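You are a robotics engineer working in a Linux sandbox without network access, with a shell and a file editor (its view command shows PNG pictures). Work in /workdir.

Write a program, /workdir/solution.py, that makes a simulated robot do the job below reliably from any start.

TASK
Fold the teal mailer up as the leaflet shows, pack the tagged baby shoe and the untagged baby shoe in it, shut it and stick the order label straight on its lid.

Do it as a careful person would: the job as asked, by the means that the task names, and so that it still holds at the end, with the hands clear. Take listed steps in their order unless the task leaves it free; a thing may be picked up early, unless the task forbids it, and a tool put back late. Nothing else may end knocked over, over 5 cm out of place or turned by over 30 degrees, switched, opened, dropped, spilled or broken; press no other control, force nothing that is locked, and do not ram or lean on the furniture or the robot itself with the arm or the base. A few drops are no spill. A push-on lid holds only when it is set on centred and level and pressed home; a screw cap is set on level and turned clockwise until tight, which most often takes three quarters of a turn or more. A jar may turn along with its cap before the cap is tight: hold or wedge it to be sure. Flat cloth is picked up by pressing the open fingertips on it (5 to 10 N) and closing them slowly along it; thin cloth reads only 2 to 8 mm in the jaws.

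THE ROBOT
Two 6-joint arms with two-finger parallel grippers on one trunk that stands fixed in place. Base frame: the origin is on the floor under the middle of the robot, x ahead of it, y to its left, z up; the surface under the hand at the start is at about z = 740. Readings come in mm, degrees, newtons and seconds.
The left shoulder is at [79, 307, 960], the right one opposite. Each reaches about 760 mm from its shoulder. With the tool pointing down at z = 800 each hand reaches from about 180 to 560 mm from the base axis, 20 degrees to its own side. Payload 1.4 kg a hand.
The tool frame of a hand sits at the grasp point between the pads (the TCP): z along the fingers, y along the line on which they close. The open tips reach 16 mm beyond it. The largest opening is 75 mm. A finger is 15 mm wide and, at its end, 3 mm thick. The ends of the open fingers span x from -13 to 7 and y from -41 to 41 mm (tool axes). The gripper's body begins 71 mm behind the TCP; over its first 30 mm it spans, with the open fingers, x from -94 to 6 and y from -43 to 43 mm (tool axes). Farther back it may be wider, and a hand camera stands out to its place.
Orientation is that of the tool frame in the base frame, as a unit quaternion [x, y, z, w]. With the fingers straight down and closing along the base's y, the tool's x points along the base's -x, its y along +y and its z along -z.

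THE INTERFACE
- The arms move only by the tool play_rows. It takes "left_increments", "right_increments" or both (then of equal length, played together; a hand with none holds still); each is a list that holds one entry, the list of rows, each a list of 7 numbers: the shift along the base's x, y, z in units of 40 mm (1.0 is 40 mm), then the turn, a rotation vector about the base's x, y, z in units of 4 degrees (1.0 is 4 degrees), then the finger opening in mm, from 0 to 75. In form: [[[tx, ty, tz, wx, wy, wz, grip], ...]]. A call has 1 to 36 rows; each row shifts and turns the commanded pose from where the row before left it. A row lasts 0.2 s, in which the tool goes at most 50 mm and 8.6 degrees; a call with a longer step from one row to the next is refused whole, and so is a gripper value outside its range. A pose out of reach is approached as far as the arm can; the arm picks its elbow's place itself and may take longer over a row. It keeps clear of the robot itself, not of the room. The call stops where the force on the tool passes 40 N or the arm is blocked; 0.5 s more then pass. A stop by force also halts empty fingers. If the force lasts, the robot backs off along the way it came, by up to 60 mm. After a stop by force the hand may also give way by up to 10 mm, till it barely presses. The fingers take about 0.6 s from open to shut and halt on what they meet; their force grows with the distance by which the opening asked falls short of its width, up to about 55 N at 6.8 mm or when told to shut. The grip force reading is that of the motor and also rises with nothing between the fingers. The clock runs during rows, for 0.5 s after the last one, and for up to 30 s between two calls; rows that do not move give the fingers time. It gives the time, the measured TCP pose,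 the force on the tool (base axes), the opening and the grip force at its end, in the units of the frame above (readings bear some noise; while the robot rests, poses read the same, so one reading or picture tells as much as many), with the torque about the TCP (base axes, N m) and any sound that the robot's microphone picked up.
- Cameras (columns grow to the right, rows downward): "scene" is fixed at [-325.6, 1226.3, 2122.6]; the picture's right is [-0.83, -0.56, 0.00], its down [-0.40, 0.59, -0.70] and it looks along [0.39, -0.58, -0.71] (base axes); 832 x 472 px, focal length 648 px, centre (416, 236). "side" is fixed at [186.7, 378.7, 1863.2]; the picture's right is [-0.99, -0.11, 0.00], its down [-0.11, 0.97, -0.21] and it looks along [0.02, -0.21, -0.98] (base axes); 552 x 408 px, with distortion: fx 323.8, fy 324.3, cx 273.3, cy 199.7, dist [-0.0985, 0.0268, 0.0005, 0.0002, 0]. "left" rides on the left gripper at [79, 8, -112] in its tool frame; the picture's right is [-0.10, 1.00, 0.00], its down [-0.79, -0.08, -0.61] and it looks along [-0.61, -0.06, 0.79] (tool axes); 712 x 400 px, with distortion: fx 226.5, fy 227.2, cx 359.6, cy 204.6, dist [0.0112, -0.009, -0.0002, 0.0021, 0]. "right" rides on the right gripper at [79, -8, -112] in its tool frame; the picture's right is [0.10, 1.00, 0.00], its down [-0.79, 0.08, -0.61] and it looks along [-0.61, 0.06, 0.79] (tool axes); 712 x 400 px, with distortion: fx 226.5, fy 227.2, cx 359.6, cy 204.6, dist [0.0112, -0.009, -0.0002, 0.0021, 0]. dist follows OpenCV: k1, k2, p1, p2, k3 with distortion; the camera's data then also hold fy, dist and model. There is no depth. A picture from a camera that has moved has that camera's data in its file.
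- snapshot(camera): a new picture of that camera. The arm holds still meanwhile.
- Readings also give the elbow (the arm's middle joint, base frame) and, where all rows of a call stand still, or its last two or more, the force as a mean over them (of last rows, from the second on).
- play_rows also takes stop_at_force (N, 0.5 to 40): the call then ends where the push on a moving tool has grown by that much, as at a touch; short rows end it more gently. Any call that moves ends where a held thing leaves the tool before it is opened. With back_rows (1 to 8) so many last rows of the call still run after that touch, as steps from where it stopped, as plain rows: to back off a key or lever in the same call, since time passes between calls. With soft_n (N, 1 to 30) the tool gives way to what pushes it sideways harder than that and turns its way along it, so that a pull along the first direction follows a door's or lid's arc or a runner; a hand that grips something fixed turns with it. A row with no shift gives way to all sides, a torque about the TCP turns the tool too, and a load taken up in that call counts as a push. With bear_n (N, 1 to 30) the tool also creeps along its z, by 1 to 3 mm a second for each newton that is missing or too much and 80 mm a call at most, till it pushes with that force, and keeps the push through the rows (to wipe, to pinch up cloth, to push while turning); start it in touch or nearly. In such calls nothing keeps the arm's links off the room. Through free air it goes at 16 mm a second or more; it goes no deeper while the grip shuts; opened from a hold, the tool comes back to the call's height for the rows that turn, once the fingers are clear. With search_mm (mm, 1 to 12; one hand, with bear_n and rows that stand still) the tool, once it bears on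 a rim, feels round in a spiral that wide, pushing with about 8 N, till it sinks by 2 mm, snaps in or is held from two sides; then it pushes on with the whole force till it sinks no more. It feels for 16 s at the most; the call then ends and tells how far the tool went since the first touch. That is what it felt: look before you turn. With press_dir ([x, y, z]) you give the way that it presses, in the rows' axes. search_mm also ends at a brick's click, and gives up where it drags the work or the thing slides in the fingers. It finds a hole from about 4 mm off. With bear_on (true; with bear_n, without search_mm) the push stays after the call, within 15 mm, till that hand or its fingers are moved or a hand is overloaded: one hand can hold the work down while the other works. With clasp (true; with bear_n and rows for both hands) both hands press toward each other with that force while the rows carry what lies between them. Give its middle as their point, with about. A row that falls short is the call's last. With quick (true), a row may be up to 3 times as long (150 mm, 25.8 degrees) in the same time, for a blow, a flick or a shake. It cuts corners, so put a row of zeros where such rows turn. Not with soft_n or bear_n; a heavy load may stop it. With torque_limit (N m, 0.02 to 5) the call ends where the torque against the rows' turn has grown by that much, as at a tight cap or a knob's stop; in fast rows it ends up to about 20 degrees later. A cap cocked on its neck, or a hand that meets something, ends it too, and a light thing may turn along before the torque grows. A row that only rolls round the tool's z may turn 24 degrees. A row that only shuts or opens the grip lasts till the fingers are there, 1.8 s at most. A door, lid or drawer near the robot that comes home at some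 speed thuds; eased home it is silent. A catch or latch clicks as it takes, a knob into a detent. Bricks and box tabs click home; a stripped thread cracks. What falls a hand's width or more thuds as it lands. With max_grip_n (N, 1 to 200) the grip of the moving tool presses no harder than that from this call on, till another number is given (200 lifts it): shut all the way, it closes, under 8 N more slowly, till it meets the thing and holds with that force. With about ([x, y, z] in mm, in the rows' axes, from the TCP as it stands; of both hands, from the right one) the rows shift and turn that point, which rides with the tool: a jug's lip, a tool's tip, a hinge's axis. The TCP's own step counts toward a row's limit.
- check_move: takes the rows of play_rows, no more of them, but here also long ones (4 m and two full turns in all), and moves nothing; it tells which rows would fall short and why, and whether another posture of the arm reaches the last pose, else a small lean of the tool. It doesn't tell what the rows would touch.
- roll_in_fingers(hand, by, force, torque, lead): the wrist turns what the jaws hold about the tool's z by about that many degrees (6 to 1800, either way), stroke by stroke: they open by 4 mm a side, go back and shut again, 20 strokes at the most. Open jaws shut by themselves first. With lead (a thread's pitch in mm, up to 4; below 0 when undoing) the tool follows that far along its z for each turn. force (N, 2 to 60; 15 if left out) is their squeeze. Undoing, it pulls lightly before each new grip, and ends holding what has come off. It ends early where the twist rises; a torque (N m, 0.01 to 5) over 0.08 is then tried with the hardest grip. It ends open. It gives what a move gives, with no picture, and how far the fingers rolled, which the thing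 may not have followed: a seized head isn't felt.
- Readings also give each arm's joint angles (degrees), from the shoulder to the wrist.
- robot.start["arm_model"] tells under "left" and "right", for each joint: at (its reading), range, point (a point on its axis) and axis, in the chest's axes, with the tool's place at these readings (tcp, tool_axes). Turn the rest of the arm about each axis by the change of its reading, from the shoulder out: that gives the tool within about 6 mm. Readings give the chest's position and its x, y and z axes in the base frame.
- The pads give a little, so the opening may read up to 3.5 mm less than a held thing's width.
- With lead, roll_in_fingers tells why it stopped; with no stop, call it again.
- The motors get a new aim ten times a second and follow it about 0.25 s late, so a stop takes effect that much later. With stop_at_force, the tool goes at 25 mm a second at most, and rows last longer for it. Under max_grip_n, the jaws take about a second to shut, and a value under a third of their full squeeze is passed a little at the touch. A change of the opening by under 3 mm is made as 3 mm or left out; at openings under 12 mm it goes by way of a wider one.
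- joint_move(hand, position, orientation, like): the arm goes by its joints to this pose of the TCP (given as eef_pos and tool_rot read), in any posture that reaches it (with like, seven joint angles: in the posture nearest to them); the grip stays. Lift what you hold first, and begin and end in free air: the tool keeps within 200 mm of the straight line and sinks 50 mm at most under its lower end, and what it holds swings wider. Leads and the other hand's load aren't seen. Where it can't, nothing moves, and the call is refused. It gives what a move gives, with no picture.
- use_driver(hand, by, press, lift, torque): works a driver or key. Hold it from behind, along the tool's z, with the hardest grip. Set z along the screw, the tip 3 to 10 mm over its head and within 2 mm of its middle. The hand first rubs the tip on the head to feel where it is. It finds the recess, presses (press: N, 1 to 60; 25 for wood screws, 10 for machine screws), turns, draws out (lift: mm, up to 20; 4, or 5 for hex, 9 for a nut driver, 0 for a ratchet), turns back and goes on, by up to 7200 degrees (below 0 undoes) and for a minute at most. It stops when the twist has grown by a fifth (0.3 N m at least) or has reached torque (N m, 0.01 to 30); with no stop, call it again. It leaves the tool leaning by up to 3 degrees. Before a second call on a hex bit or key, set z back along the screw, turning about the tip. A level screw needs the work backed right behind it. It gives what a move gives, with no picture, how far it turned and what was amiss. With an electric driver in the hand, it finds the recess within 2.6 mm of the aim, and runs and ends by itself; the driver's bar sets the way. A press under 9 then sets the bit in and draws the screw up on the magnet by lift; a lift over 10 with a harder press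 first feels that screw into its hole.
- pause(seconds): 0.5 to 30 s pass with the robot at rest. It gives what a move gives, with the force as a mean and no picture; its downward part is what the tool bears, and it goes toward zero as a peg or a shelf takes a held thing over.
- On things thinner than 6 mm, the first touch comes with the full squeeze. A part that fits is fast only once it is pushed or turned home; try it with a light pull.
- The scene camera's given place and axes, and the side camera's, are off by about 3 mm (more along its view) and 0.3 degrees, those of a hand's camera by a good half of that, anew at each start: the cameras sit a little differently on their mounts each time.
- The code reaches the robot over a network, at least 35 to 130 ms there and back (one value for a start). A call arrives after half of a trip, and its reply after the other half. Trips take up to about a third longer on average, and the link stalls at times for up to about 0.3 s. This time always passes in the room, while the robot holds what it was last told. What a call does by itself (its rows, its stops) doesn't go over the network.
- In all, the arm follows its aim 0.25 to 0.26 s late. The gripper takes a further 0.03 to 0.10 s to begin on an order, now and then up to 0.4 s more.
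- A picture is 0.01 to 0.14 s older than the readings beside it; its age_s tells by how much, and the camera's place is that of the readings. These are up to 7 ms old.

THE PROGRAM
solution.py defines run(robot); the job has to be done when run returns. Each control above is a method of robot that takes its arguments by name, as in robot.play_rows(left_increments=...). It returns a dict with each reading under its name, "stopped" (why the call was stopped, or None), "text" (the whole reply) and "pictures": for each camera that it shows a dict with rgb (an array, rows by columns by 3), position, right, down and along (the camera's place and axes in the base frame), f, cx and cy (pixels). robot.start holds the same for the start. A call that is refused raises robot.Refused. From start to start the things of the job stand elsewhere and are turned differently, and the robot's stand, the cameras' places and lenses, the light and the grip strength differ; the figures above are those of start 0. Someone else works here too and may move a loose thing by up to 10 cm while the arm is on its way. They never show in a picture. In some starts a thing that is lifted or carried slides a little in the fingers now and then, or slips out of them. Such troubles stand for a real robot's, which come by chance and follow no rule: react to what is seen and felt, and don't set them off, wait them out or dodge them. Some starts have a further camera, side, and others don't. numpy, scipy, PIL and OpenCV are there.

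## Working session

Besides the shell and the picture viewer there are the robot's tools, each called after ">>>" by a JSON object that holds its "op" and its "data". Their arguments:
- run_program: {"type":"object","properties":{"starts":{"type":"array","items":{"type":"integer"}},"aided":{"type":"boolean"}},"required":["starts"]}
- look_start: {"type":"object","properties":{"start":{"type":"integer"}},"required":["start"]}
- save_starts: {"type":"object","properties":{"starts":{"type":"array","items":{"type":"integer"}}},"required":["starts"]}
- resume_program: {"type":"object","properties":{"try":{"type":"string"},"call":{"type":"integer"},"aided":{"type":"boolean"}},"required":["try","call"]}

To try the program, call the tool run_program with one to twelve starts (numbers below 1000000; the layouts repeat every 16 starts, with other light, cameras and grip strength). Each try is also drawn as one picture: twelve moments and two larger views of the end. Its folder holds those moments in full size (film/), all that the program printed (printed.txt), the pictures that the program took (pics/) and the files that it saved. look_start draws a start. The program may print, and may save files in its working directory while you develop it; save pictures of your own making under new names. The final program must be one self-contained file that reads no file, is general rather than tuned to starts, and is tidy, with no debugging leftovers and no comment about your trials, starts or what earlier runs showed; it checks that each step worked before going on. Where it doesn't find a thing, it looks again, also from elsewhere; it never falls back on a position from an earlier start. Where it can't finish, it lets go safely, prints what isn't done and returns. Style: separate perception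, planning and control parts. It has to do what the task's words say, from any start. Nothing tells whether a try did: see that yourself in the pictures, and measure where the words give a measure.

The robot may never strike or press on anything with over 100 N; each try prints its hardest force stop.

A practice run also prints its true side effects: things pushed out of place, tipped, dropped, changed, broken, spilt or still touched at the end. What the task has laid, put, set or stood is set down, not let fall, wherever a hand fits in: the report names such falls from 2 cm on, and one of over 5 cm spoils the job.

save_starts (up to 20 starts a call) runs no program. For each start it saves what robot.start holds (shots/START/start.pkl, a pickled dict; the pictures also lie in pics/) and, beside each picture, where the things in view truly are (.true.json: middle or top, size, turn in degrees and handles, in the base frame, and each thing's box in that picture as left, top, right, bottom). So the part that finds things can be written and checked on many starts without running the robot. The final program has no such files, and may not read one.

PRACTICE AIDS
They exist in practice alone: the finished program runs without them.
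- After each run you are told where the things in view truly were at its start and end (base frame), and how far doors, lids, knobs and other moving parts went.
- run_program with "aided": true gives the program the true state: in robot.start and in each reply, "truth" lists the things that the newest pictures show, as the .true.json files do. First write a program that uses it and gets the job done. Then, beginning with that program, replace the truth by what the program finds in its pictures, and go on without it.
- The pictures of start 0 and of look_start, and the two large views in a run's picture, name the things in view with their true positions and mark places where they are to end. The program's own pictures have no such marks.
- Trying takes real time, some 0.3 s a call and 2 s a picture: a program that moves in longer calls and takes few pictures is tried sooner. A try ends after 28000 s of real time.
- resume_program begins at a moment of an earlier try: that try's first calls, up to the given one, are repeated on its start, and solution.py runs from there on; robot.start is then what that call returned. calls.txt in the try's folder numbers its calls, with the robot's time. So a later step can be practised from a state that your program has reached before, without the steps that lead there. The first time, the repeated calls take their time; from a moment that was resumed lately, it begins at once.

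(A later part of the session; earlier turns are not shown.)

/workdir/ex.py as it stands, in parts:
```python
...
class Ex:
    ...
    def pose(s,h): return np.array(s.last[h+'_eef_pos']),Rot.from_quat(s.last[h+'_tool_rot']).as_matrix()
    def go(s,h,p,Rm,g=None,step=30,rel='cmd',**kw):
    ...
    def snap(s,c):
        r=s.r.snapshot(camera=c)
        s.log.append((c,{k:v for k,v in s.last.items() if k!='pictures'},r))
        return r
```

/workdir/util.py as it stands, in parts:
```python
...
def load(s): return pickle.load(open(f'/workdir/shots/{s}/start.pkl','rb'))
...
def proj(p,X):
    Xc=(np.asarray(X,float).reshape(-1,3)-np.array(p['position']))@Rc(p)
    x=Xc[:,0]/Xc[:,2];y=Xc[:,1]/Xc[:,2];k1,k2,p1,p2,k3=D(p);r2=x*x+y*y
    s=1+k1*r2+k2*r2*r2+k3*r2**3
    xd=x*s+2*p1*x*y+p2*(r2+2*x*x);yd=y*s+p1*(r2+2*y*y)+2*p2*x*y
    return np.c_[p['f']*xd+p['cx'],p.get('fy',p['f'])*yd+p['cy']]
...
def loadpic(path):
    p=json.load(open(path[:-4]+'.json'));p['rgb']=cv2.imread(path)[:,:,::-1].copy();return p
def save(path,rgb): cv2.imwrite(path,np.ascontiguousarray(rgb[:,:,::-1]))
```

View /workdir/tmp/o.png

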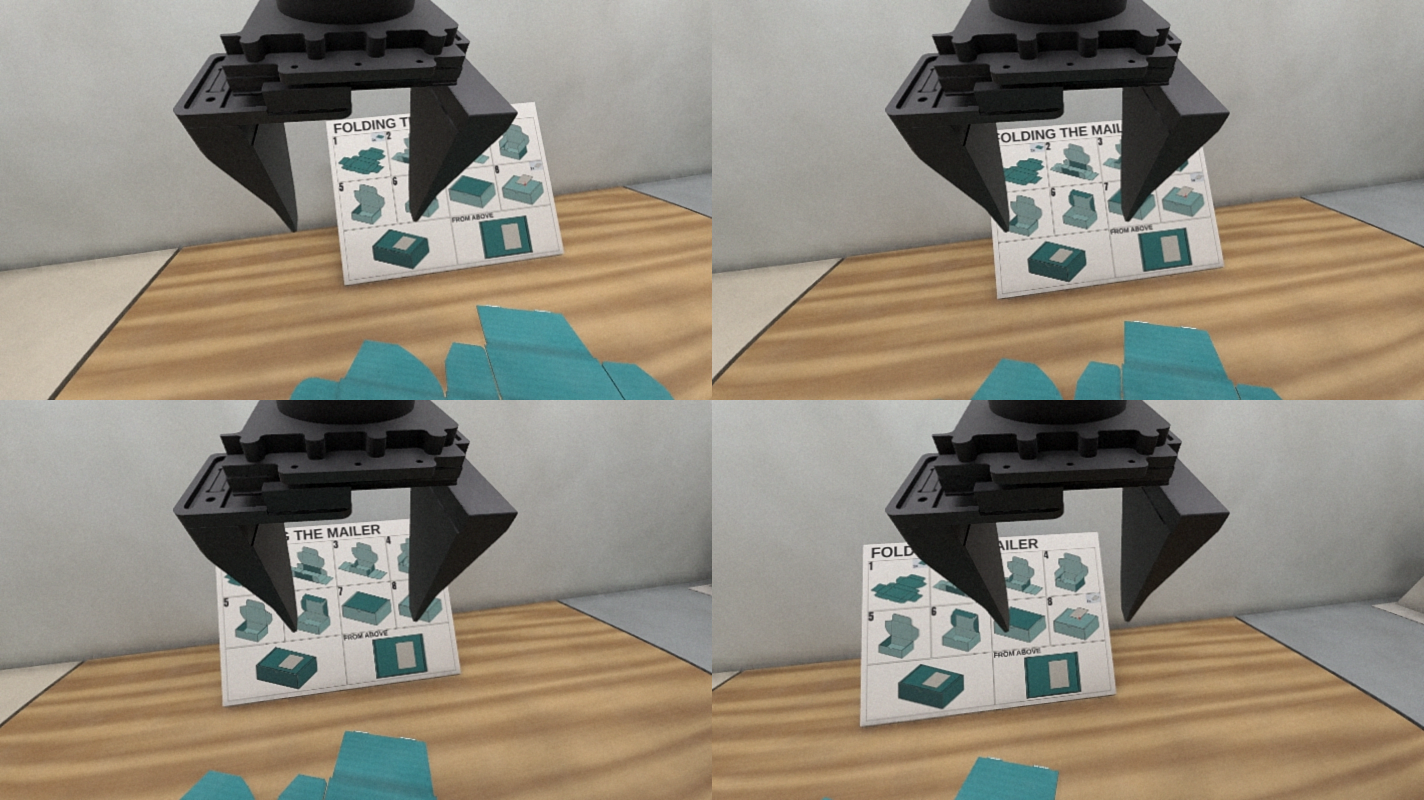

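```bash
cd /workdir; python3 -c "
from util import *
np.set_printoptions(suppress=True,precision=3,linewidth=150)
for s in (0,5,9):
  for h in ('left','right'):
    m=load(s)['arm_model'][h]
    at=np.array(m['at']);P=np.array(m['point']);A=np.array(m['axis']);T=np.array(m['tcp']);Rt=np.array(m['tool_axes']).T
    goal=np.array([0,0,0,90,90,90,0.])
    Rm=np.eye(3);t=np.zeros(3);out=[]
    for i in range(7):
        if i==2: continue
        a=Rm@A[i];p=Rm@P[i]+t
        out.append((p,a))
        Ri=Rot.from_rotvec(a/np.linalg.norm(a)*np.radians(goal[i]-at[i])).as_matrix()
        Rm=Ri@Rm;t=Ri@(t-p)+p
    print(s,h,m['range'] if s==0 else '')
    if s==0:
        for p,a in out: print('  ',p,a)
    print('  tcp',Rm@T+t,(Rm@Rt).ravel())
"
grep -o "left t 5.5.*" runs/002_start0/printed.txt; python3 -c "
import pickle
L=pickle.load(open('/workdir/runs/002_start0/log.pkl','rb'))
print(L[1][1]['text'][:600]); print([k for k in L[1][1]])
print([t['name'] for t in L[3][2]['truth']]); print({k:v for k,v in L[3][2]['pictures']['left'].items() if k!='rgb'}); print(L[3][1]['left_eef_pos'],L[3][1]['left_tool_rot'])
"
```

```text
0 left [[-148.0, 173.0], [-88.0, 118.0], [0.0, 0.0], [2.0, 175.0], [-88.0, 88.0], [2.0, 178.0], [-118.0, 118.0]]
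   [ 60.  300.  -40.9] [ 0.  0. -1.]
   [ 79.945 299.952   0.   ] [-0.  1.  0.]
   [ 79.98  299.995 263.962] [-0.  1.  0.]
   [325.036 299.96  323.99 ] [-0.  1.  0.]
   [364.551 299.988 250.007] [1. 0. 0.]
   [325.024 299.952 214.789] [-0.  0.  1.]
  tcp [281.015 299.986  83.754] [-1. -0.  0. -0.  1. -0. -0. -0. -1.]
0 right [[-148.0, 173.0], [-88.0, 118.0], [0.0, 0.0], [2.0, 175.0], [-88.0, 88.0], [2.0, 178.0], [-118.0, 118.0]]
   [  60.  -300.   -40.9] [0. 0. 1.]
   [  80.    -299.972    0.   ] [-0.  1.  0.]
   [  79.955 -299.966  264.022] [-0.  1. -0.]
   [ 324.983 -299.975  323.959] [-0.  1. -0.]
   [ 364.507 -299.939  249.996] [-1. -0. -0.]
   [ 324.991 -300.011  214.658] [ 0. -0. -1.]
  tcp [ 281.042 -299.97    83.702] [-1.  0.  0. -0.  1. -0. -0. -0. -1.]
5 left 
  tcp [280.991 299.999  83.705] [-1.  0.  0.  0.  1. -0. -0.  0. -1.]
5 right 
  tcp [ 281.074 -300.015   83.704] [-1.  0.  0. -0.  1. -0. -0. -0. -1.]
9 left 
  tcp [280.992 299.988  83.636] [-1. -0. -0. -0.  1. -0.  0. -0. -1.]
9 right 
  tcp [ 281.033 -300.058   83.732] [-1. -0.  0. -0.  1.  0. -0.  0. -1.]
left t 5.5 to [ 540  200 1010] err [-126.2   45.4   -9.8] [-0.3 -0.2 -0.1] F [-2.7, 0.3, -1.5] q [7.7, 30.4, 0.0, 61.3, 88.1, 89.7, 7.6] None []
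clock: 5.5
left_eef_pos: [413.8, 245.4, 1000.2]
left_tool_rot: [0.001, 1.0, -0.003, 0.002]
left_force: [-2.7, 0.3, -1.5]
left_torque: [-0.02, -0.02, 0.01]
left_width: 75.1
left_finger_force: 0.0
left_joint angles: [7.7, 30.4, 0.0, 61.3, 88.1, 89.7, 7.6]
left_elbow: [211.8, 279.0, 1188.0]
left hand out of reach, approached as far as the arm can: row 1 (row 1: joint 4 at its end (1 is at the shoulder); short by 15.0 mm and 0.0 degrees)
right_eef_pos: [301.3, -248.8, 997.8]
right_tool_rot: [0.001, 1.0, 0.0, 0.002]
right_force: [1.2, 0.3, 0.4]
right_torque: [0.0, -0.01, -0.04]
right_width: 75.1
ri
['stopped', 'text', 'clock', 'left_eef_pos', 'left_tool_rot', 'left_force', 'left_torque', 'left_width', 'left_finger_force', 'left_joint angles', 'left_elbow', 'left hand out of reach, approached as far as the arm can', 'right_eef_pos', 'right_tool_rot', 'right_force', 'right_torque', 'right_width', 'right_finger_force', 'right_joint angles', 'right_elbow', "left joints allow a turn about the tool's z of", 'chest position', 'chest axes', 'truth']
['teal mailer', 'tagged baby shoe', 'teal mailer inside', 'untagged baby shoe', 'order label', 'teal mailer lid', 'teal mailer right lid wing', 'teal mailer tuck flap', 'teal mailer back wall', 'teal mailer left lid wing', 'teal mailer right back ear', 'label feeder', 'teal mailer left back ear', 'teal mailer right outer wall', 'teal mailer right wall top', 'teal mailer left outer wall']
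{'position': array([375.2, 353.3, 954.6]), 'right': array([0.087 , 0.9954, 0.0416]), 'down': array([ 0.4612, -0.0773,  0.884 ]), 'along': array([ 0.883 , -0.0578, -0.4658]), 'f': 226.5, 'cx': 359.6, 'cy': 204.6, 'fy': 227.2, 'dist': array([ 0.0112, -0.009 , -0.0002,  0.0021,  0.    ]), 'model': 'radial', 'age_s': 0.039}
[495.7, 344.8, 886.2] [-0.001, 0.977, 0.001, 0.213]
```

```bash
cd /workdir; cat > kin.py <<'EOF'
import numpy as np
from scipy.spatial.transform import Rotation as Rot
DOWN=np.array([[-1.,0,0],[0,1,0],[0,0,-1]])
def R(ax,deg): return Rot.from_rotvec(np.radians(deg)*np.asarray(ax,float)/np.linalg.norm(ax)).as_matrix()
def Rz(d):
    c,s=np.cos(np.radians(d)),np.sin(np.radians(d));return np.array([[c,-s,0],[s,c,0],[0,0,1.]])
def Ry(d):
    c,s=np.cos(np.radians(d)),np.sin(np.radians(d));return np.array([[c,0,s],[0,1.,0],[-s,0,c]])
def Rx(d):
    c,s=np.cos(np.radians(d)),np.sin(np.radians(d));return np.array([[1.,0,0],[0,c,-s],[0,s,c]])
SG={'left':1,'right':-1}
LIM=np.array([[-148,173],[-88,118],[2,175],[-88,88],[2,178],[-118,118.]])
def fk(h,q,links=False):
    s=SG[h];q=list(q)
    if len(q)==7: del q[2]
    Rm=Rz(-s*q[0]);p=np.array([60.,300*s,960])+Rm@[20,0,0];L=[p]
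    Rm=Rm@Ry(q[1]);p=p+Rm@[0,0,264];L.append(p)
    Rm=Rm@Ry(q[2]-90);p=p+Rm@[245,0,60];L.append(p)
    Rm=Rm@Ry(q[3]-90);p=p+Rm@[0,0,-74];L.append(p);R5=Rm
    Rm=Rm@Rx(s*(q[4]-90))@Rz(s*q[5]);p=p+Rm@[-44,0,-166.3]
    return (p,Rm@DOWN,L,R5) if links else (p,Rm@DOWN)
def ik(h,p,Rt):
    s=SG[h];w=np.asarray(p,float)+Rt@[-44,0,-166.3]-[60,300*s,960]
    a=np.degrees(np.arctan2(w[1],w[0]));M=Rz(-a)@Rt@DOWN
    b=np.degrees(np.arcsin(np.clip(-M[1,2],-1,1)));pit=np.degrees(np.arctan2(M[0,2],M[2,2]));c=np.degrees(np.arctan2(M[1,0],M[1,1]))
    v=np.array([np.hypot(w[0],w[1])-20,0,w[2]])+Ry(pit)@[0,0,74]
    d=np.hypot(v[0],v[2]);l1,l2=264,np.hypot(245,60)
    ce=(d*d-l1*l1-l2*l2)/(2*l1*l2)
    if abs(ce)>1: return None
    e=np.arccos(ce);q2=np.degrees(np.arctan2(v[0],v[2])-np.arctan2(l2*np.sin(e),l1+l2*np.cos(e)))
    q3=np.degrees(e+np.arctan2(60,245))
    return np.array([-s*a,q2,q3,pit+180-q2-q3,90+s*b,s*c])
def margin(h,p,Rt):
    q=ik(h,p,Rt)
    if q is None: return -99
    return min((q-LIM[:,0]).min(),(LIM[:,1]-q).min(),q[2]-25)
EOF
python3 -c "
from kin import *;import pickle
np.set_printoptions(suppress=True,precision=2,linewidth=150)
L=pickle.load(open('/workdir/runs/002_start0/log.pkl','rb'))
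for c,r,s in L[:5]:
    h='left';p=np.array(r[h+'_eef_pos']);Rt=Rot.from_quat(r[h+'_tool_rot']).as_matrix()
    print(ik(h,p,Rt),r[h+'_joint angles'],fk(h,r[h+'_joint angles'])[0]-p)
    h='right';p=np.array(r[h+'_eef_pos']);Rt=Rot.from_quat(r[h+'_tool_rot']).as_matrix()
    print(ik(h,p,Rt),r[h+'_joint angles'],fk(h,r[h+'_joint angles'])[0]-p)
for z in (760,800,850,900,950,1000):
  for t in (0,-20,-45,-60):
    xs=[x for x in range(60,900,10) if margin('left',[x,300,z],Ry(t)@DOWN)>1]
    print(z,t,xs[0],xs[-1],end=' | ')
  print()
for p in ([690,250,830],[740,250,930],[770,250,990],[690,100,830],[740,100,930],[760,80,980]): print(p,ik('left',p,Ry(-75)@DOWN))
"
cat > solution.py <<'EOF'
import sys,os
sys.path.insert(0,'/workdir')
from ex import *
def run(robot):
    e=Ex(robot)
    e.go('right',[300,-300,1000],DOWN)
    e.go('left',[400,300,950],Ry(-20)@DOWN)
    e.go('left',[550,260,950],Ry(-75)@DOWN)
    for y in (270,150,40):
        for x,z in ((745,1000),(705,920),(665,840)):
            e.go('left',[x,y,z],Ry(-75)@DOWN)
            e.snap('left')
    e.go('left',[550,200,950],Ry(-60)@DOWN)
    e.go('left',[400,200,950],DOWN)
    for p,Rm in (([440,200,900],Ry(20)@DOWN),([480,330,850],Ry(20)@DOWN),([400,200,800],Ry(10)@DOWN),([300,220,800],Ry(10)@DOWN),([380,480,850],Ry(10)@DOWN)):
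        e.go('left',p,Rm);e.snap('left')
    e.go('left',[380,480,950],DOWN)
    e.go('right',[320,-205,880],DOWN);e.snap('right')
    e.go('right',[270,-205,870],DOWN);e.snap('right')
    e.go('right',[300,-60,870],DOWN);e.go('right',[300,-60,800],DOWN);e.snap('right')
    e.go('right',[300,-90,800],Rz(-90)@Ry(-20)@DOWN);e.snap('right')
    pickle.dump(e.log,open('log.pkl','wb'))
EOF
```

```text
[-21.23   2.04 108.35  69.81  90.44 -21.  ] [-21.3, 2.0, 0.0, 108.4, 69.8, 90.4, -21.1] [-0.25  0.15 -0.06]
[10.22  3.66 96.69 79.31 90.06 10.22] [10.2, 3.7, 0.0, 96.7, 79.4, 90.0, 10.2] [-0.4  -0.   -0.11]
[ 7.7  30.45 61.16 88.12 89.69  7.59] [7.7, 30.4, 0.0, 61.3, 88.1, 89.7, 7.6] [-0.43  0.07 -0.21]
[10.18  3.71 96.68 79.38 90.04 10.29] [10.2, 3.7, 0.0, 96.7, 79.4, 90.1, 10.3] [-0.14 -0.11 -0.03]
[-5.76 28.71 67.32 59.11 87.71 -5.14] [-5.7, 28.6, 0.0, 67.5, 59.0, 87.8, -5.1] [-0.22 -0.29 -0.03]
[10.16  3.69 96.71 79.38 90.04 10.28] [10.2, 3.7, 0.0, 96.7, 79.4, 90.1, 10.3] [-0.04 -0.01 -0.03]
[-6.24 26.3  94.42 34.79 87.54 -5.59] [-6.2, 26.3, 0.0, 94.4, 34.8, 87.6, -5.6] [ 0.11 -0.15  0.13]
[10.14  3.68 96.71 79.38 90.04 10.26] [10.2, 3.7, 0.0, 96.7, 79.4, 90.1, 10.3] [-0.04  0.09 -0.03]
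[ 7.22 27.6  68.23 58.41 92.63  6.27] [7.2, 27.6, 0.0, 68.3, 58.4, 92.7, 6.3] [-0.13  0.41 -0.38]
[10.15  3.66 96.73 79.38 90.04 10.26] [10.2, 3.7, 0.0, 96.7, 79.4, 90.1, 10.3] [ 0.06  0.09 -0.03]
760 0 120 540 | 760 -20 210 630 | 760 -45 310 730 | 760 -60 380 770 | 
800 0 80 540 | 800 -20 160 620 | 800 -45 300 730 | 800 -60 360 770 | 
850 0 60 530 | 850 -20 90 610 | 850 -45 200 720 | 850 -60 350 770 | 
900 0 60 510 | 900 -20 80 600 | 900 -45 180 710 | 900 -60 250 760 | 
950 0 100 470 | 950 -20 100 570 | 950 -45 150 690 | 950 -60 220 750 | 
1000 0 170 400 | 1000 -20 130 550 | 1000 -45 150 670 | 1000 -60 190 730 | 
[690, 250, 830] [  5.94  54.31  94.73 -43.96  95.73   1.54]
[740, 250, 930] [  5.38  51.32  73.4  -19.65  95.2    1.4 ]
[770, 250, 990] [ 5.1  56.27 50.18 -1.39 94.92  1.32]
[690, 100, 830] [ 22.59  60.49  80.86 -35.17 111.78   6.15]
[740, 100, 930] [ 20.65  60.47  55.7  -10.19 109.91   5.57]
[760, 80, 980] None
```

>>> {"op": "run_program", "data": {"starts": [0], "aided": true}}

```text
start 0: the program ran to its end; ended at 46 s after 43 calls; force stops 0; side effects: none; picture: runs/003_start0/film.png
truly, at the start (base frame, mm): teal mailer middle [402.0, 170.0, 741.0], turned -19.0 degrees; tagged baby shoe middle [294.0, 445.0, 761.0], turned -178.0 degrees; teal mailer inside top [403.0, 174.0, 742.0], turned -19.0 degrees; untagged baby shoe middle [370.0, 556.0, 761.0], turned -126.0 degrees; order label middle [259.0, -203.0, 815.0], turned -98.0 degrees; teal mailer left front ear middle [268.0, 121.0, 741.0], turned to -0.0 degrees (shut 90.0, open 0.0); teal mailer left lid wing middle [367.0, 376.0, 741.0], turned to 0.0 degrees (shut 90.0, open 0.0); teal mailer front wall middle [373.0, 84.0, 741.0], turned to 0.0 degrees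 (shut 90.0, open 0.0); teal mailer left back ear middle [326.0, 291.0, 741.0], turned to 0.0 degrees (shut 90.0, open 0.0); teal mailer left outer wall middle [293.0, 207.0, 741.0], turned to 0.0 degrees (shut 90.0, open 0.0); teal mailer left wall top middle [264.0, 217.0, 741.0], turned to 0.0 degrees (shut 90.0, open 0.0); teal mailer left inner wall middle [234.0, 227.0, 741.0], turned to 0.0 degrees (shut 90.0, open 0.0); teal mailer lid middle [461.0, 341.0, 741.0], turned to 0.0 degrees (shut 90.0, open 0.0); teal mailer right front ear middle [478.0, 50.0, 741.0], turned to -0.0 degrees (shut 90.0, open 0.0); teal mailer tuck flap middle [489.0, 423.0, 741.0], turned to -0.0 degrees (shut 90.0, open 0.0); teal mailer back wall middle [432.0, 256.0, 741.0], turned to -0.0 degrees (shut 90.0, open 0.0)
truly, at the end (base frame, mm): teal mailer middle [402.0, 170.0, 741.0], turned -19.0 degrees; tagged baby shoe middle [294.0, 445.0, 761.0], turned -178.0 degrees; teal mailer inside top [403.0, 174.0, 742.0], turned -19.0 degrees; untagged baby shoe middle [370.0, 556.0, 761.0], turned -126.0 degrees; order label middle [259.0, -203.0, 815.0], turned -98.0 degrees; label feeder middle [299.0, -209.0, 777.0], turned -98.0 degrees; teal mailer front wall middle [373.0, 84.0, 741.0], turned to 0.0 degrees (shut 90.0, open 0.0); teal mailer left front ear middle [268.0, 121.0, 741.0], turned to -0.0 degrees (shut 90.0, open 0.0); teal mailer right front ear middle [478.0, 50.0, 741.0], turned to -0.0 degrees (shut 90.0, open 0.0); teal mailer left lid wing middle [367.0, 376.0, 741.0], turned to 0.0 degrees (shut 90.0, open 0.0); teal mailer tuck flap middle [489.0, 423.0, 741.0], turned to -0.0 degrees (shut 90.0, open 0.0); teal mailer lid middle [461.0, 341.0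, 741.0], turned to 0.0 degrees (shut 90.0, open 0.0); teal mailer left back ear middle [326.0, 291.0, 741.0], turned to 0.0 degrees (shut 90.0, open 0.0); teal mailer left outer wall middle [293.0, 207.0, 741.0], turned to 0.0 degrees (shut 90.0, open 0.0); teal mailer right outer wall middle [511.0, 133.0, 741.0], turned to 0.0 degrees (shut 90.0, open 0.0); teal mailer left wall top middle [264.0, 217.0, 741.0], turned to 0.0 degrees (shut 90.0, open 0.0)
truly, parts that move: teal mailer left front ear turns from 90 (shut) to 0 (open) degrees: -0 at the start, -0 to -0 on the way, -0 at the end; teal mailer left lid wing turns from 90 (shut) to 0 (open) degrees: 0 at the start, 0 to 0 on the way, 0 at the end; teal mailer front wall turns from 90 (shut) to 0 (open) degrees: 0 at the start, 0 to 0 on the way, 0 at the end; teal mailer left back ear turns from 90 (shut) to 0 (open) degrees: 0 at the start, 0 to 0 on the way, 0 at the end; teal mailer left outer wall turns from 90 (shut) to 0 (open) degrees: 0 at the start, 0 to 0 on the way, 0 at the end; teal mailer left wall top turns from 90 (shut) to 0 (open) degrees: 0 at the start, 0 to 0 on the way, 0 at the end; teal mailer left inner wall turns from 90 (shut) to 0 (open) degrees: 0 at the start, 0 to 0 on the way, 0 at the end; teal mailer lid turns from 90 (shut) to 0 (open) degrees: 0 at the start, 0 to 0 on the way, 0 at the end
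3.6] [ 0.6  1.3 -0.2] F [4.2, -0.1, -1.0] q [16.5, 50.4, 0.0, 79.6, -23.1, 105.7, 4.0] None []
left t 16.4 to [665 150 840] err [ 5.4  1.7 11.8] [-0.  -0.9 -0.2] F [-0.9, 0.1, 1.0] q [17.8, 51.3, 0.0, 95.1, -41.7, 107.0, 4.4] None []
left t 18.6 to [ 745   40 1000] err [ -4.4   8.9 -13. ] [ 0.5  0.5 -0.5] F [-1.2, 0.2, 0.1] q [25.2, 73.8, 0.0, 15.5, 17.8, 114.0, 6.6] None []
left t 20.0 to [705  40 920] err [ -5.9   9.4 -18.3] [ 0.8  1.1 -0.3] F [1.7, -1.5, 0.2] q [27.1, 58.2, 0.0, 65.5, -15.8, 115.8, 7.2] None []
left t 21.3 to [665  40 840] err [-0.1  8.4  5.2] [-0.3 -0.9 -0.2] F [0.1, 0.1, 0.9] q [28.9, 58.4, 0.0, 81.8, -34.2, 117.6, 7.8] None []
left t 23.6 to [550 200 950] err [ -0.7   3.9 -10.7] [-0.1 -0.2  0.4] F [2.0, -1.2, -0.2] q [14.8, 15.8, 0.0, 115.4, -10.5, 103.0, 7.7] None []
left t 26.1 to [400 200 950] err [-6.   6.  -7.8] [ 0.1 -0.2 -0.6] F [-3.1, 0.4, -2.2] q [14.1, 26.3, 0.0, 80.6, 72.9, 90.2, 13.6] None []
left t 27.3 to [440 200 900] err [-19.5   5.5   8.1] [ 0.3 -7.  -0.1] F [-2.2, 1.0, -0.6] q [12.2, 47.7, 0.0, 57.2, 87.9, 87.6, 11.9] None []
left t 29.0 to [480 330 850] err [-19.8   4.5  10.9] [-0.4 -7.3  0.2] F [-3.8, -0.8, -0.5] q [-4.2, 58.8, 0.0, 47.6, 86.4, 90.6, -4.1] None []
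left t 30.9 to [400 200 800] err [-20.8   6.8   4.5] [ 0.1 -6.1 -0.1] F [0.9, 0.6, -0.5] q [14.0, 36.2, 0.0, 99.1, 48.6, 89.1, 13.8] None []
left t 32.3 to [300 220 800] err [-20.2   6.6   6.6] [-0.  -6.4 -0.2] F [1.7, -1.0, -0.7] q [15.0, 17.7, 0.0, 127.8, 38.0, 89.1, 14.8] None []
left t 35.0 to [380 480 850] err [-19.2   4.1   7.7] [-0.3 -7.5  0. ] F [-1.8, -1.3, -0.2] q [-27.7, 32.9, 0.0, 90.7, 58.8, 91.0, -27.6] None []
left t 36.5 to [380 480 950] err [-19.9   4.4   0.1] [-0.3 -6.3  0.2] F [0.6, 0.4, -1.3] q [-29.6, 21.3, 0.0, 85.2, 68.1, 86.7, -29.2] None []
right t 38.3 to [ 320 -205  880] err [ 2.7 -0.2  2.7] [ 0.3 -0.7  0.1] F [-0.8, -0.3, 0.2] q [17.2, 13.8, 0.0, 111.5, 53.9, 89.9, 17.1] None []
right t 39.4 to [ 270 -205  870] err [ 2.1 -1.  -0.2] [0.  0.2 0.1] F [1.0, -0.3, -0.3] q [20.1, 6.1, 0.0, 124.2, 49.9, 89.9, 20.0] None []
right t 41.1 to [300 -60 870] err [-1.5 -1.7  0.5] [ 0.6 -0.2  0.1] F [-2.0, -2.6, 0.0] q [40.0, 24.9, 0.0, 99.4, 55.1, 89.7, 39.9] None []
right t 42.3 to [300 -60 800] err [1.7 2.2 4.7] [ 0.8 -0.5  0.1] F [1.5, 1.0, 0.1] q [40.2, 32.0, 0.0, 105.0, 42.0, 89.7, 40.0] None []
right t 45.6 to [300 -90 800] err [ 0.5  4.9 -3. ] [ 3.1  3.2 15.1] F [1.4, 1.5, -0.2] q [42.0, 27.9, 0.0, 112.8, 49.3, 103.5, 117.4] None []
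```

```bash
cd /workdir; python3 -c "
from util import *
fs=sorted(glob.glob('runs/003_start0/pics/*left.png'))[1:];print(fs)
ims=[cv2.imread(f)[::-1,::-1][130:400,130:600] for f in fs[:9]]
cv2.imwrite('tmp/o.png',np.vstack([np.hstack([ims[i],ims[i+3],ims[i+6]]) for i in range(3)]))
"
```

```text
['runs/003_start0/pics/006_left.png', 'runs/003_start0/pics/008_left.png', 'runs/003_start0/pics/010_left.png', 'runs/003_start0/pics/013_left.png', 'runs/003_start0/pics/015_left.png', 'runs/003_start0/pics/017_left.png', 'runs/003_start0/pics/019_left.png', 'runs/003_start0/pics/022_left.png', 'runs/003_start0/pics/024_left.png', 'runs/003_start0/pics/029_left.png', 'runs/003_start0/pics/031_left.png', 'runs/003_start0/pics/033_left.png', 'runs/003_start0/pics/036_left.png', 'runs/003_start0/pics/038_left.png']
```

View /workdir/tmp/o.png

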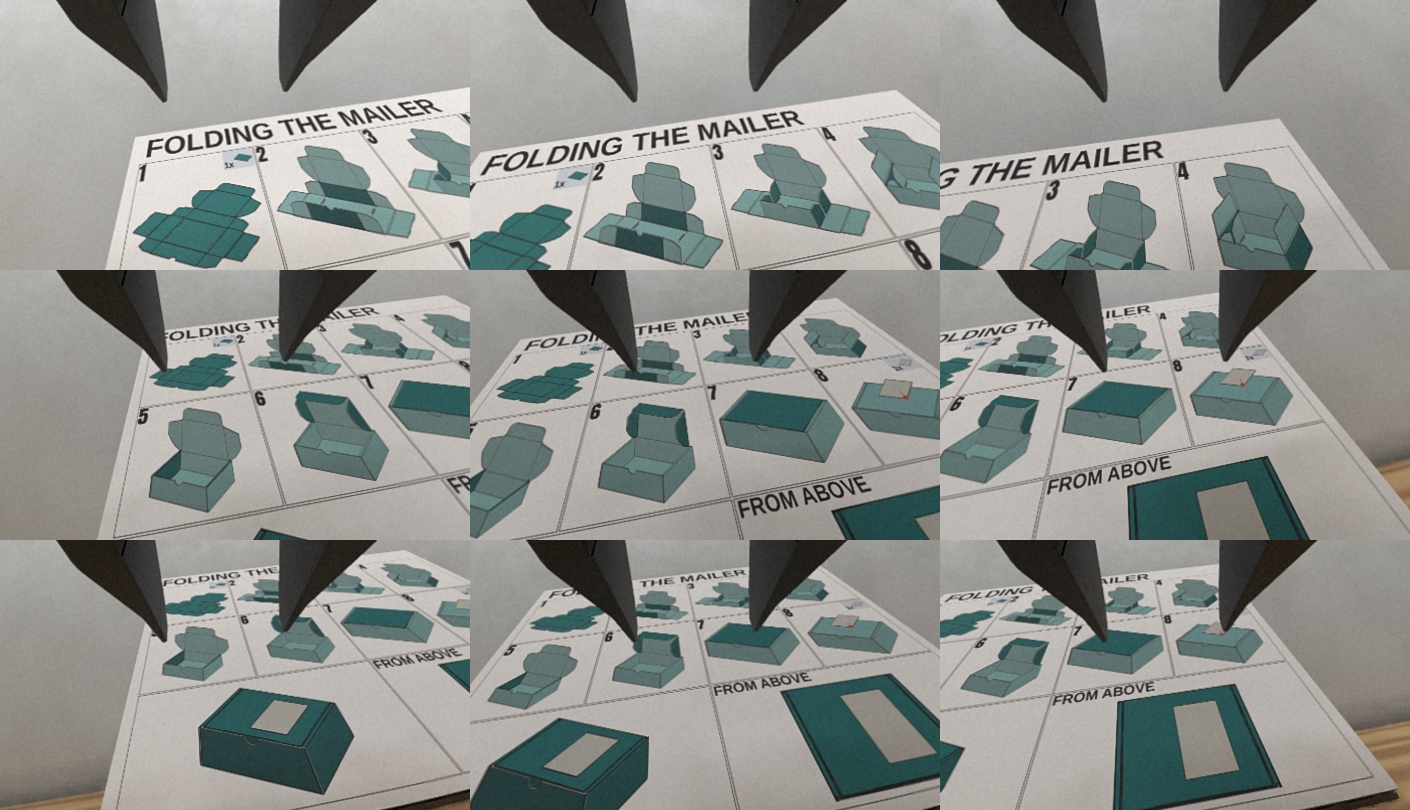

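```bash
cd /workdir; python3 -c "
from util import *
fs=sorted(glob.glob('runs/003_start0/pics/*left.png'))[1:]
a=np.array([828,357,1022.]);b=np.array([819,-57,1015.]);
u=(b-a)/np.linalg.norm(b-a);c=np.array([690,360,740.]);v=c-a;v-=u*(u@v);v/=np.linalg.norm(v)
def rect(f,u0,u1,v0,v1,k=3):
    p=loadpic(f);U,V=np.meshgrid(np.arange(u0,u1,1/k),np.arange(v0,v1,1/k))
    uv=proj(p,a+U.reshape(-1,1)*u+V.reshape(-1,1)*v).astype(np.float32)
    return cv2.remap(p['rgb'],uv[:,0].reshape(U.shape),uv[:,1].reshape(U.shape),cv2.INTER_CUBIC)
A=np.hstack([rect(fs[3],100,320,30,170),rect(fs[6],220,440,30,170)])
B=np.hstack([rect(fs[1],0,220,120,250),rect(fs[7],220,440,120,250)])
C=np.hstack([rect(fs[2],0,220,210,350),rect(fs[8],220,440,210,350)])
save('tmp/o.png',np.vstack([A,B,C]))
fs2=sorted(glob.glob('runs/003_start0/pics/*right.png'))[1:]
ims=[cv2.imread(f)[::-1,::-1] for f in [fs[9],fs[10],fs[12],fs[13],fs2[0],fs2[3]]]
cv2.imwrite('tmp/o2.png',np.vstack([np.hstack(ims[i*2:i*2+2])[110:] for i in range(3)]))
"
```

```text
(no output)
```

View /workdir/tmp/o.png

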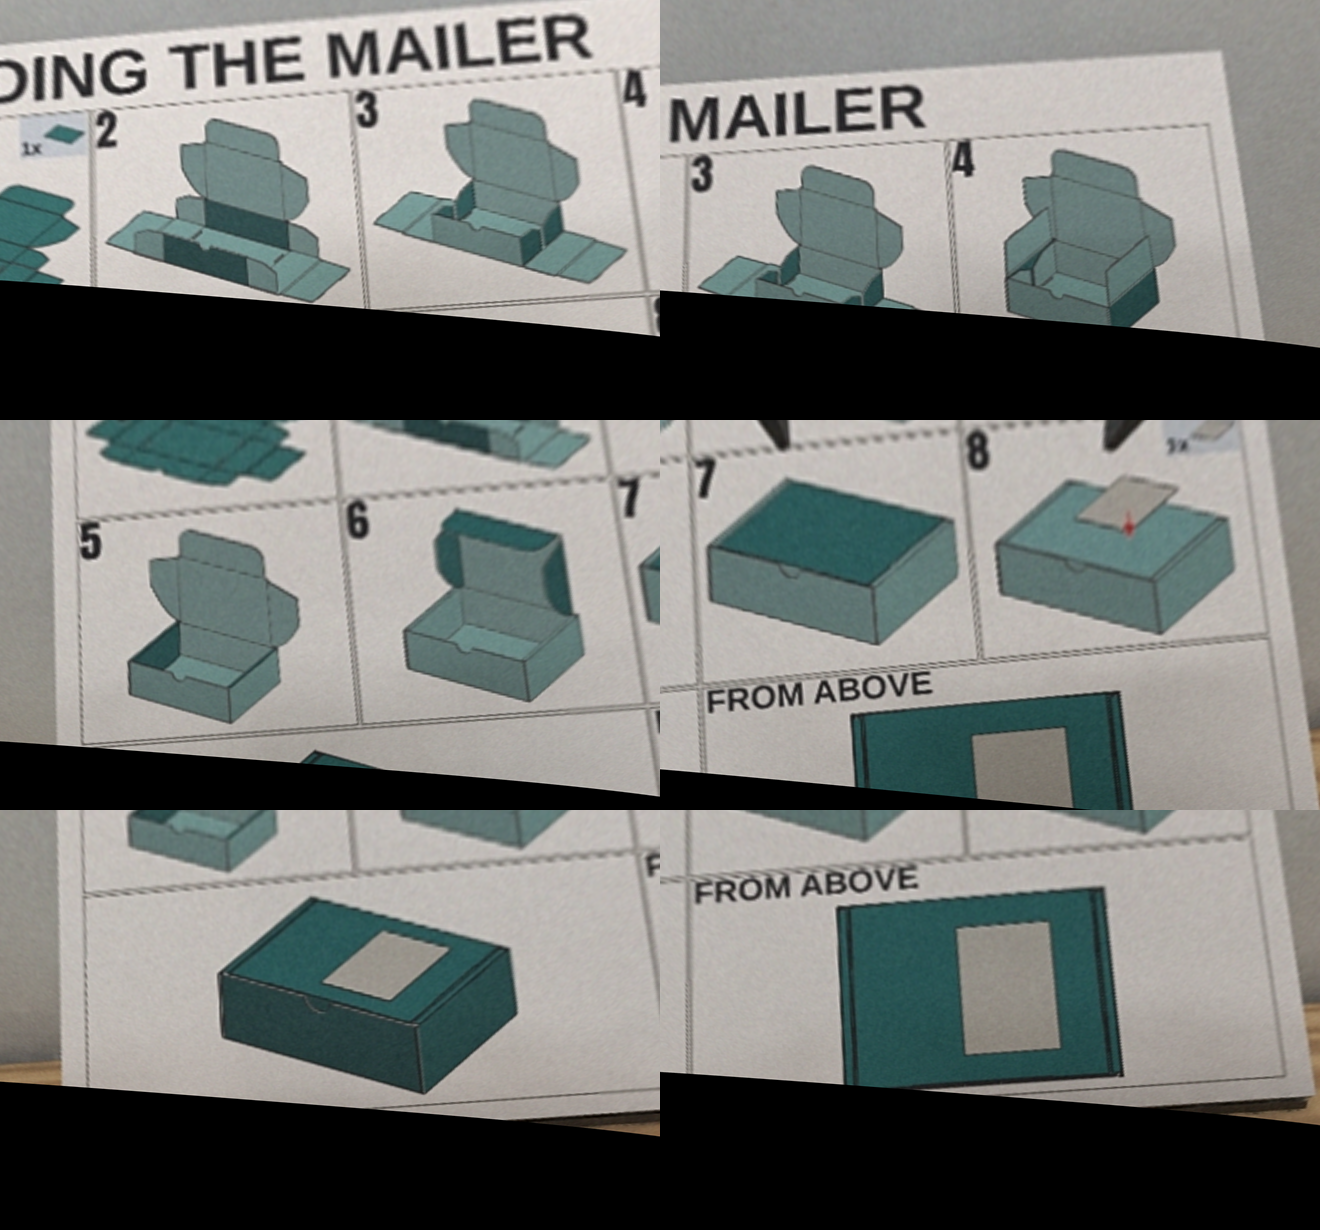

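View /workdir/tmp/o2.png

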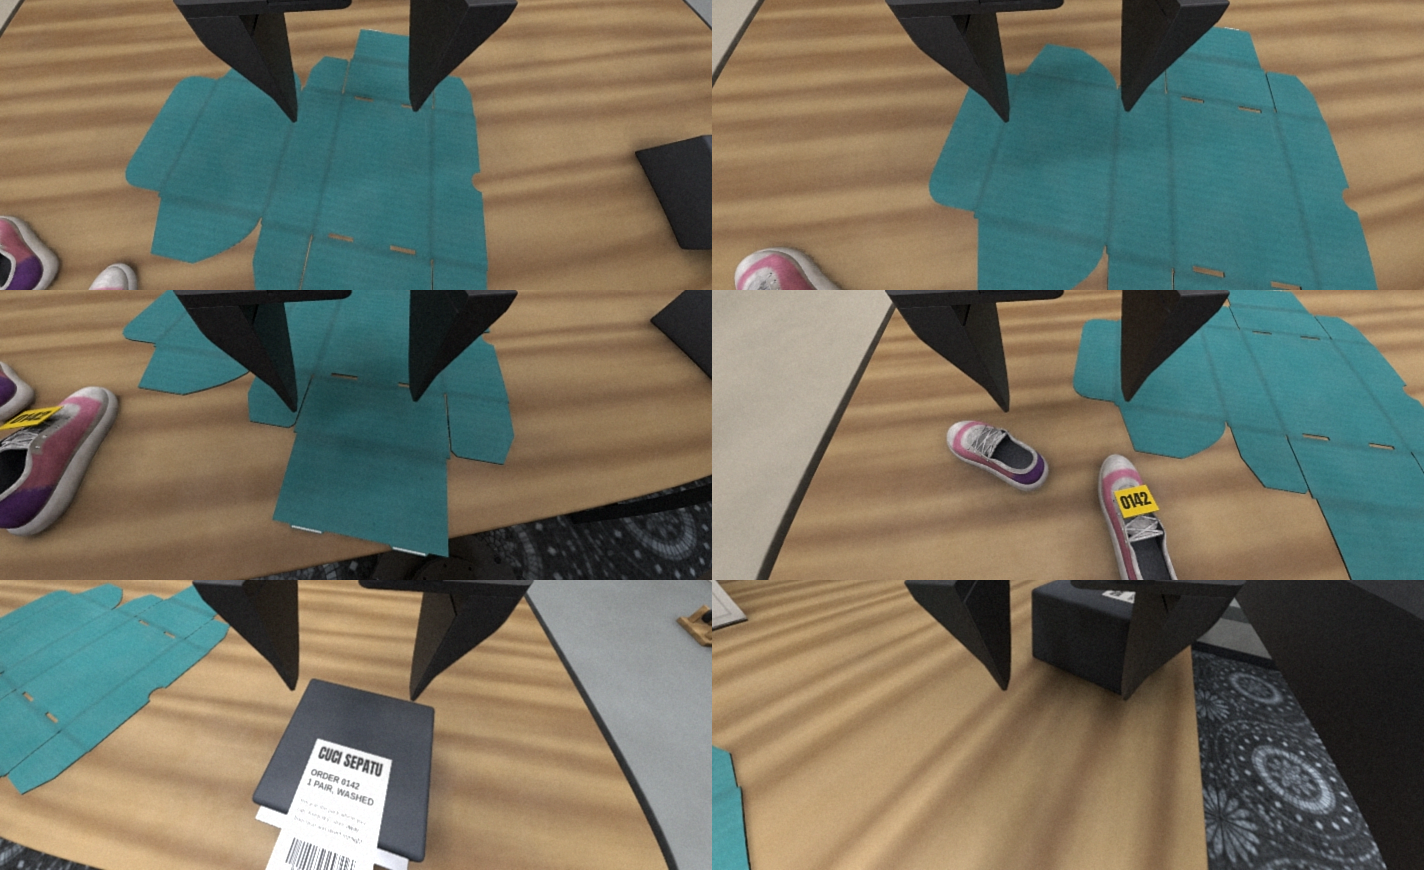

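```bash
cd /workdir
python3 -c "import mujoco; print(mujoco.__version__)"; python3 -c "import numba" ; python3 -c "import skimage"; which gcc g++ cc
cat > solution.py <<'EOF'
import sys,os
sys.path.insert(0,'/workdir')
from ex import *
def run(robot):
    e=Ex(robot)
    e.go('right',[330,-150,950],DOWN)
    e.go('left',[350,400,950],DOWN)
    # right hand looks at the left gripper
    e.go('left',[380,120,900],DOWN)
    e.go('right',[380,-60,900],Rz(90)@DOWN)
    e.go('right',[380,-40,880],Rz(90)@Ry(-50)@DOWN)
    for g in (75,0):
        for a in (0,45,90,-45,-90):
            e.go('left',[380+44-44*np.cos(np.radians(a)),120-44*np.sin(np.radians(a)),860],Rz(a)@DOWN,g)
            e.go('left',*e.cmd['left'])
            e.snap('right')
        e.snap('left')
    pickle.dump(e.log,open('log.pkl','wb'))
EOF
python3 -c "
from kin import *
print(ik('right',[380,-40,880],Rz(90)@Ry(-50)@DOWN),ik('right',[380,-60,900],Rz(90)@DOWN))
for a in (0,45,90,-45,-90): print(ik('left',[380+44-44*np.cos(np.radians(a)),120-44*np.sin(np.radians(a)),860],Rz(a)@DOWN))
"
```

```text
3.10.0
[ 26.69231579  18.52145577 114.81133394  18.50552007  46.81090553
 -51.96797427] [ 41.58905504  36.64941164  74.28709139  69.06349698  90.
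 -48.41094496]
[26.31264849 33.7334242  88.33907354 57.92750225 90.         26.31264849]
[26.31264849 33.7334242  88.33907354 57.92750225 90.         71.31264849]
[ 26.31264849  33.7334242   88.33907354  57.92750225  90.
 116.31264849]
[ 26.31264849  33.7334242   88.33907354  57.92750225  90.
 -18.68735151]
[ 26.31264849  33.7334242   88.33907354  57.92750225  90.
 -63.68735151]Traceback (most recent call last):
  File "<string>", line 1, in <module>
    import numba
ModuleNotFoundError: No module named 'numba'
Traceback (most recent call last):
  File "<string>", line 1, in <module>
    import skimage
ModuleNotFoundError: No module named 'skimage'
which: no gcc in (/usr/local/sbin:/usr/local/bin:/usr/sbin:/usr/bin:/sbin:/bin)
which: no g++ in (/usr/local/sbin:/usr/local/bin:/usr/sbin:/usr/bin:/sbin:/bin)
which: no cc in (/usr/local/sbin:/usr/local/bin:/usr/sbin:/usr/bin:/sbin:/bin)
```

>>> {"op": "run_program", "data": {"starts": [0]}}

```text
start 0: the program ran to its end; ended at 46 s after 37 calls; force stops 0; side effects: none; picture: runs/004_start0/film.png
truly, at the start (base frame, mm): teal mailer middle [402.0, 170.0, 741.0], turned -19.0 degrees; tagged baby shoe middle [294.0, 445.0, 761.0], turned -178.0 degrees; teal mailer inside top [403.0, 174.0, 742.0], turned -19.0 degrees; untagged baby shoe middle [370.0, 556.0, 761.0], turned -126.0 degrees; order label middle [259.0, -203.0, 815.0], turned -98.0 degrees; teal mailer left front ear middle [268.0, 121.0, 741.0], turned to -0.0 degrees (shut 90.0, open 0.0); teal mailer left lid wing middle [367.0, 376.0, 741.0], turned to 0.0 degrees (shut 90.0, open 0.0); teal mailer front wall middle [373.0, 84.0, 741.0], turned to 0.0 degrees (shut 90.0, open 0.0); teal mailer left back ear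 middle [326.0, 291.0, 741.0], turned to 0.0 degrees (shut 90.0, open 0.0); teal mailer left outer wall middle [293.0, 207.0, 741.0], turned to 0.0 degrees (shut 90.0, open 0.0); teal mailer left wall top middle [264.0, 217.0, 741.0], turned to 0.0 degrees (shut 90.0, open 0.0); teal mailer left inner wall middle [234.0, 227.0, 741.0], turned to 0.0 degrees (shut 90.0, open 0.0); teal mailer lid middle [461.0, 341.0, 741.0], turned to 0.0 degrees (shut 90.0, open 0.0); teal mailer right front ear middle [478.0, 50.0, 741.0], turned to -0.0 degrees (shut 90.0, open 0.0); teal mailer tuck flap middle [489.0, 423.0, 741.0], turned to -0.0 degrees (shut 90.0, open 0.0); teal mailer back wall middle [432.0, 256.0, 741.0], turned to -0.0 degrees (shut 90.0, open 0.0)
truly, at the end (base frame, mm): teal mailer middle [402.0, 170.0, 741.0], turned -19.0 degrees; tagged baby shoe middle [294.0, 445.0, 761.0], turned -178.0 degrees; teal mailer inside top [403.0, 174.0, 742.0], turned -19.0 degrees; untagged baby shoe middle [370.0, 556.0, 761.0], turned -126.0 degrees; order label middle [259.0, -203.0, 815.0], turned -98.0 degrees; teal mailer front wall middle [373.0, 84.0, 741.0], turned to 0.0 degrees (shut 90.0, open 0.0); teal mailer right outer wall middle [511.0, 133.0, 741.0], turned to 0.0 degrees (shut 90.0, open 0.0); teal mailer back wall middle [432.0, 256.0, 741.0], turned to -0.0 degrees (shut 90.0, open 0.0); teal mailer right wall top middle [541.0, 123.0, 741.0], turned to 0.0 degrees (shut 90.0, open 0.0); teal mailer right front ear middle [478.0, 50.0, 741.0], turned to -0.0 degrees (shut 90.0, open 0.0); teal mailer right back ear middle [536.0, 219.0, 741.0], turned to 0.0 degrees (shut 90.0, open 0.0); teal mailer left outer wall middle [293.0, 207.0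, 741.0], turned to 0.0 degrees (shut 90.0, open 0.0); teal mailer right inner wall middle [570.0, 113.0, 741.0], turned to 0.0 degrees (shut 90.0, open 0.0); teal mailer left front ear middle [268.0, 121.0, 741.0], turned to -0.0 degrees (shut 90.0, open 0.0); teal mailer left back ear middle [326.0, 291.0, 741.0], turned to 0.0 degrees (shut 90.0, open 0.0); teal mailer left wall top middle [264.0, 217.0, 741.0], turned to 0.0 degrees (shut 90.0, open 0.0)
truly, parts that move: teal mailer left front ear turns from 90 (shut) to 0 (open) degrees: -0 at the start, -0 to -0 on the way, -0 at the end; teal mailer left lid wing turns from 90 (shut) to 0 (open) degrees: 0 at the start, 0 to 0 on the way, 0 at the end; teal mailer front wall turns from 90 (shut) to 0 (open) degrees: 0 at the start, 0 to 0 on the way, 0 at the end; teal mailer left back ear turns from 90 (shut) to 0 (open) degrees: 0 at the start, 0 to 0 on the way, 0 at the end; teal mailer left outer wall turns from 90 (shut) to 0 (open) degrees: 0 at the start, 0 to 0 on the way, 0 at the end; teal mailer left wall top turns from 90 (shut) to 0 (open) degrees: 0 at the start, 0 to 0 on the way, 0 at the end; teal mailer left inner wall turns from 90 (shut) to 0 (open) degrees: 0 at the start, 0 to 0 on the way, 0 at the end; teal mailer lid turns from 90 (shut) to 0 (open) degrees: 0 at the start, 0 to 0 on the way, 0 at the end
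  0.  -0.2] F [0.0, 0.7, -0.3] q [26.3, 33.7, 0.0, 88.3, 58.0, 90.0, 71.1] None []
left t 15.9 to [392.9  88.9 860. ] err [-0.3  0.4  0.3] [-0.   0.1 -0.1] F [0.4, -0.2, -0.3] q [26.3, 33.7, 0.0, 88.3, 58.0, 89.9, 71.1] None []
left t 18.1 to [424.  76. 860.] err [-0.8  0.5 -0.5] [ 0.   0.2 -0.6] F [-0.6, 0.0, -0.4] q [26.2, 33.8, 0.0, 88.4, 58.0, 89.9, 115.6] None []
left t 18.8 to [424.  76. 860.] err [-0.5  0.7 -0.5] [ 0.   0.2 -0.4] F [-0.2, 0.0, -0.5] q [26.2, 33.7, 0.0, 88.4, 58.0, 89.9, 115.7] None []
left t 23.5 to [392.9 151.1 860. ] err [-0.6  3.3 -4.7] [0.4 0.7 0.6] F [1.4, -0.3, -0.6] q [25.9, 34.5, 0.0, 88.4, 58.0, 90.1, -18.5] None []
left t 24.3 to [392.9 151.1 860. ] err [-0.7  3.3 -4.7] [0.5 0.8 0.6] F [0.9, -0.2, -0.5] q [25.9, 34.5, 0.0, 88.4, 58.0, 90.1, -18.5] None []
left t 26.4 to [424. 164. 860.] err [-1.9  0.8 -4.6] [0.3 0.5 0.4] F [1.4, -0.8, 0.0] q [26.4, 34.2, 0.0, 88.7, 57.7, 90.0, -63.3] None []
left t 27.2 to [424. 164. 860.] err [-1.9  1.1 -4.5] [0.3 0.5 0.4] F [2.0, -1.3, 0.1] q [26.3, 34.2, 0.0, 88.7, 57.7, 90.0, -63.3] None []
left t 30.6 to [380. 120. 860.] err [-2.8  1.  -3.2] [ 0.3  0.7 -0.5] F [3.2, -1.7, -0.4] q [26.4, 34.1, 0.0, 88.6, 58.1, 90.0, 25.8] None []
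left t 31.4 to [380. 120. 860.] err [-3.1  0.9 -3.3] [ 0.3  0.8 -0.6] F [2.2, -0.9, -0.3] q [26.4, 34.2, 0.0, 88.6, 58.1, 89.9, 25.8] None []
left t 33.5 to [392.9  88.9 860. ] err [-4.   2.  -4.9] [ 0.3  0.9 -0.7] F [0.5, -0.7, -0.4] q [26.3, 34.0, 0.0, 89.1, 57.7, 89.9, 70.6] None []
left t 34.3 to [392.9  88.9 860. ] err [-3.9  2.1 -4.8] [ 0.2  0.8 -0.7] F [1.5, -0.6, 0.1] q [26.3, 34.0, 0.0, 89.1, 57.7, 89.9, 70.6] None []
left t 36.4 to [424.  76. 860.] err [-4.1  2.5 -5.5] [ 0.3  0.8 -0.3] F [0.7, 0.3, -0.5] q [26.2, 33.9, 0.0, 89.3, 57.6, 89.9, 115.9] None []
left t 37.1 to [424.  76. 860.] err [-4.3  2.2 -5.4] [ 0.3  0.8 -0.3] F [1.7, 0.0, -0.6] q [26.2, 33.9, 0.0, 89.4, 57.6, 89.9, 115.9] None []
left t 41.9 to [392.9 151.1 860. ] err [-3.   4.  -3.8] [0.5 0.5 0.6] F [1.8, 0.4, -0.8] q [26.0, 33.7, 0.0, 89.4, 57.6, 90.1, -18.4] None []
left t 42.6 to [392.9 151.1 860. ] err [-3.2  4.  -3.9] [0.5 0.5 0.6] F [1.7, -0.2, -0.8] q [26.0, 33.8, 0.0, 89.4, 57.6, 90.1, -18.4] None []
left t 44.7 to [424. 164. 860.] err [-3.9  3.4 -4.4] [0.3 0.6 0.2] F [0.1, -0.5, -0.1] q [26.1, 33.6, 0.0, 89.6, 57.4, 90.0, -63.6] None []
left t 45.5 to [424. 164. 860.] err [-3.9  3.2 -4.2] [0.3 0.6 0.2] F [1.0, -0.8, -0.9] q [26.2, 33.6, 0.0, 89.6, 57.4, 90.0, -63.6] None []
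```

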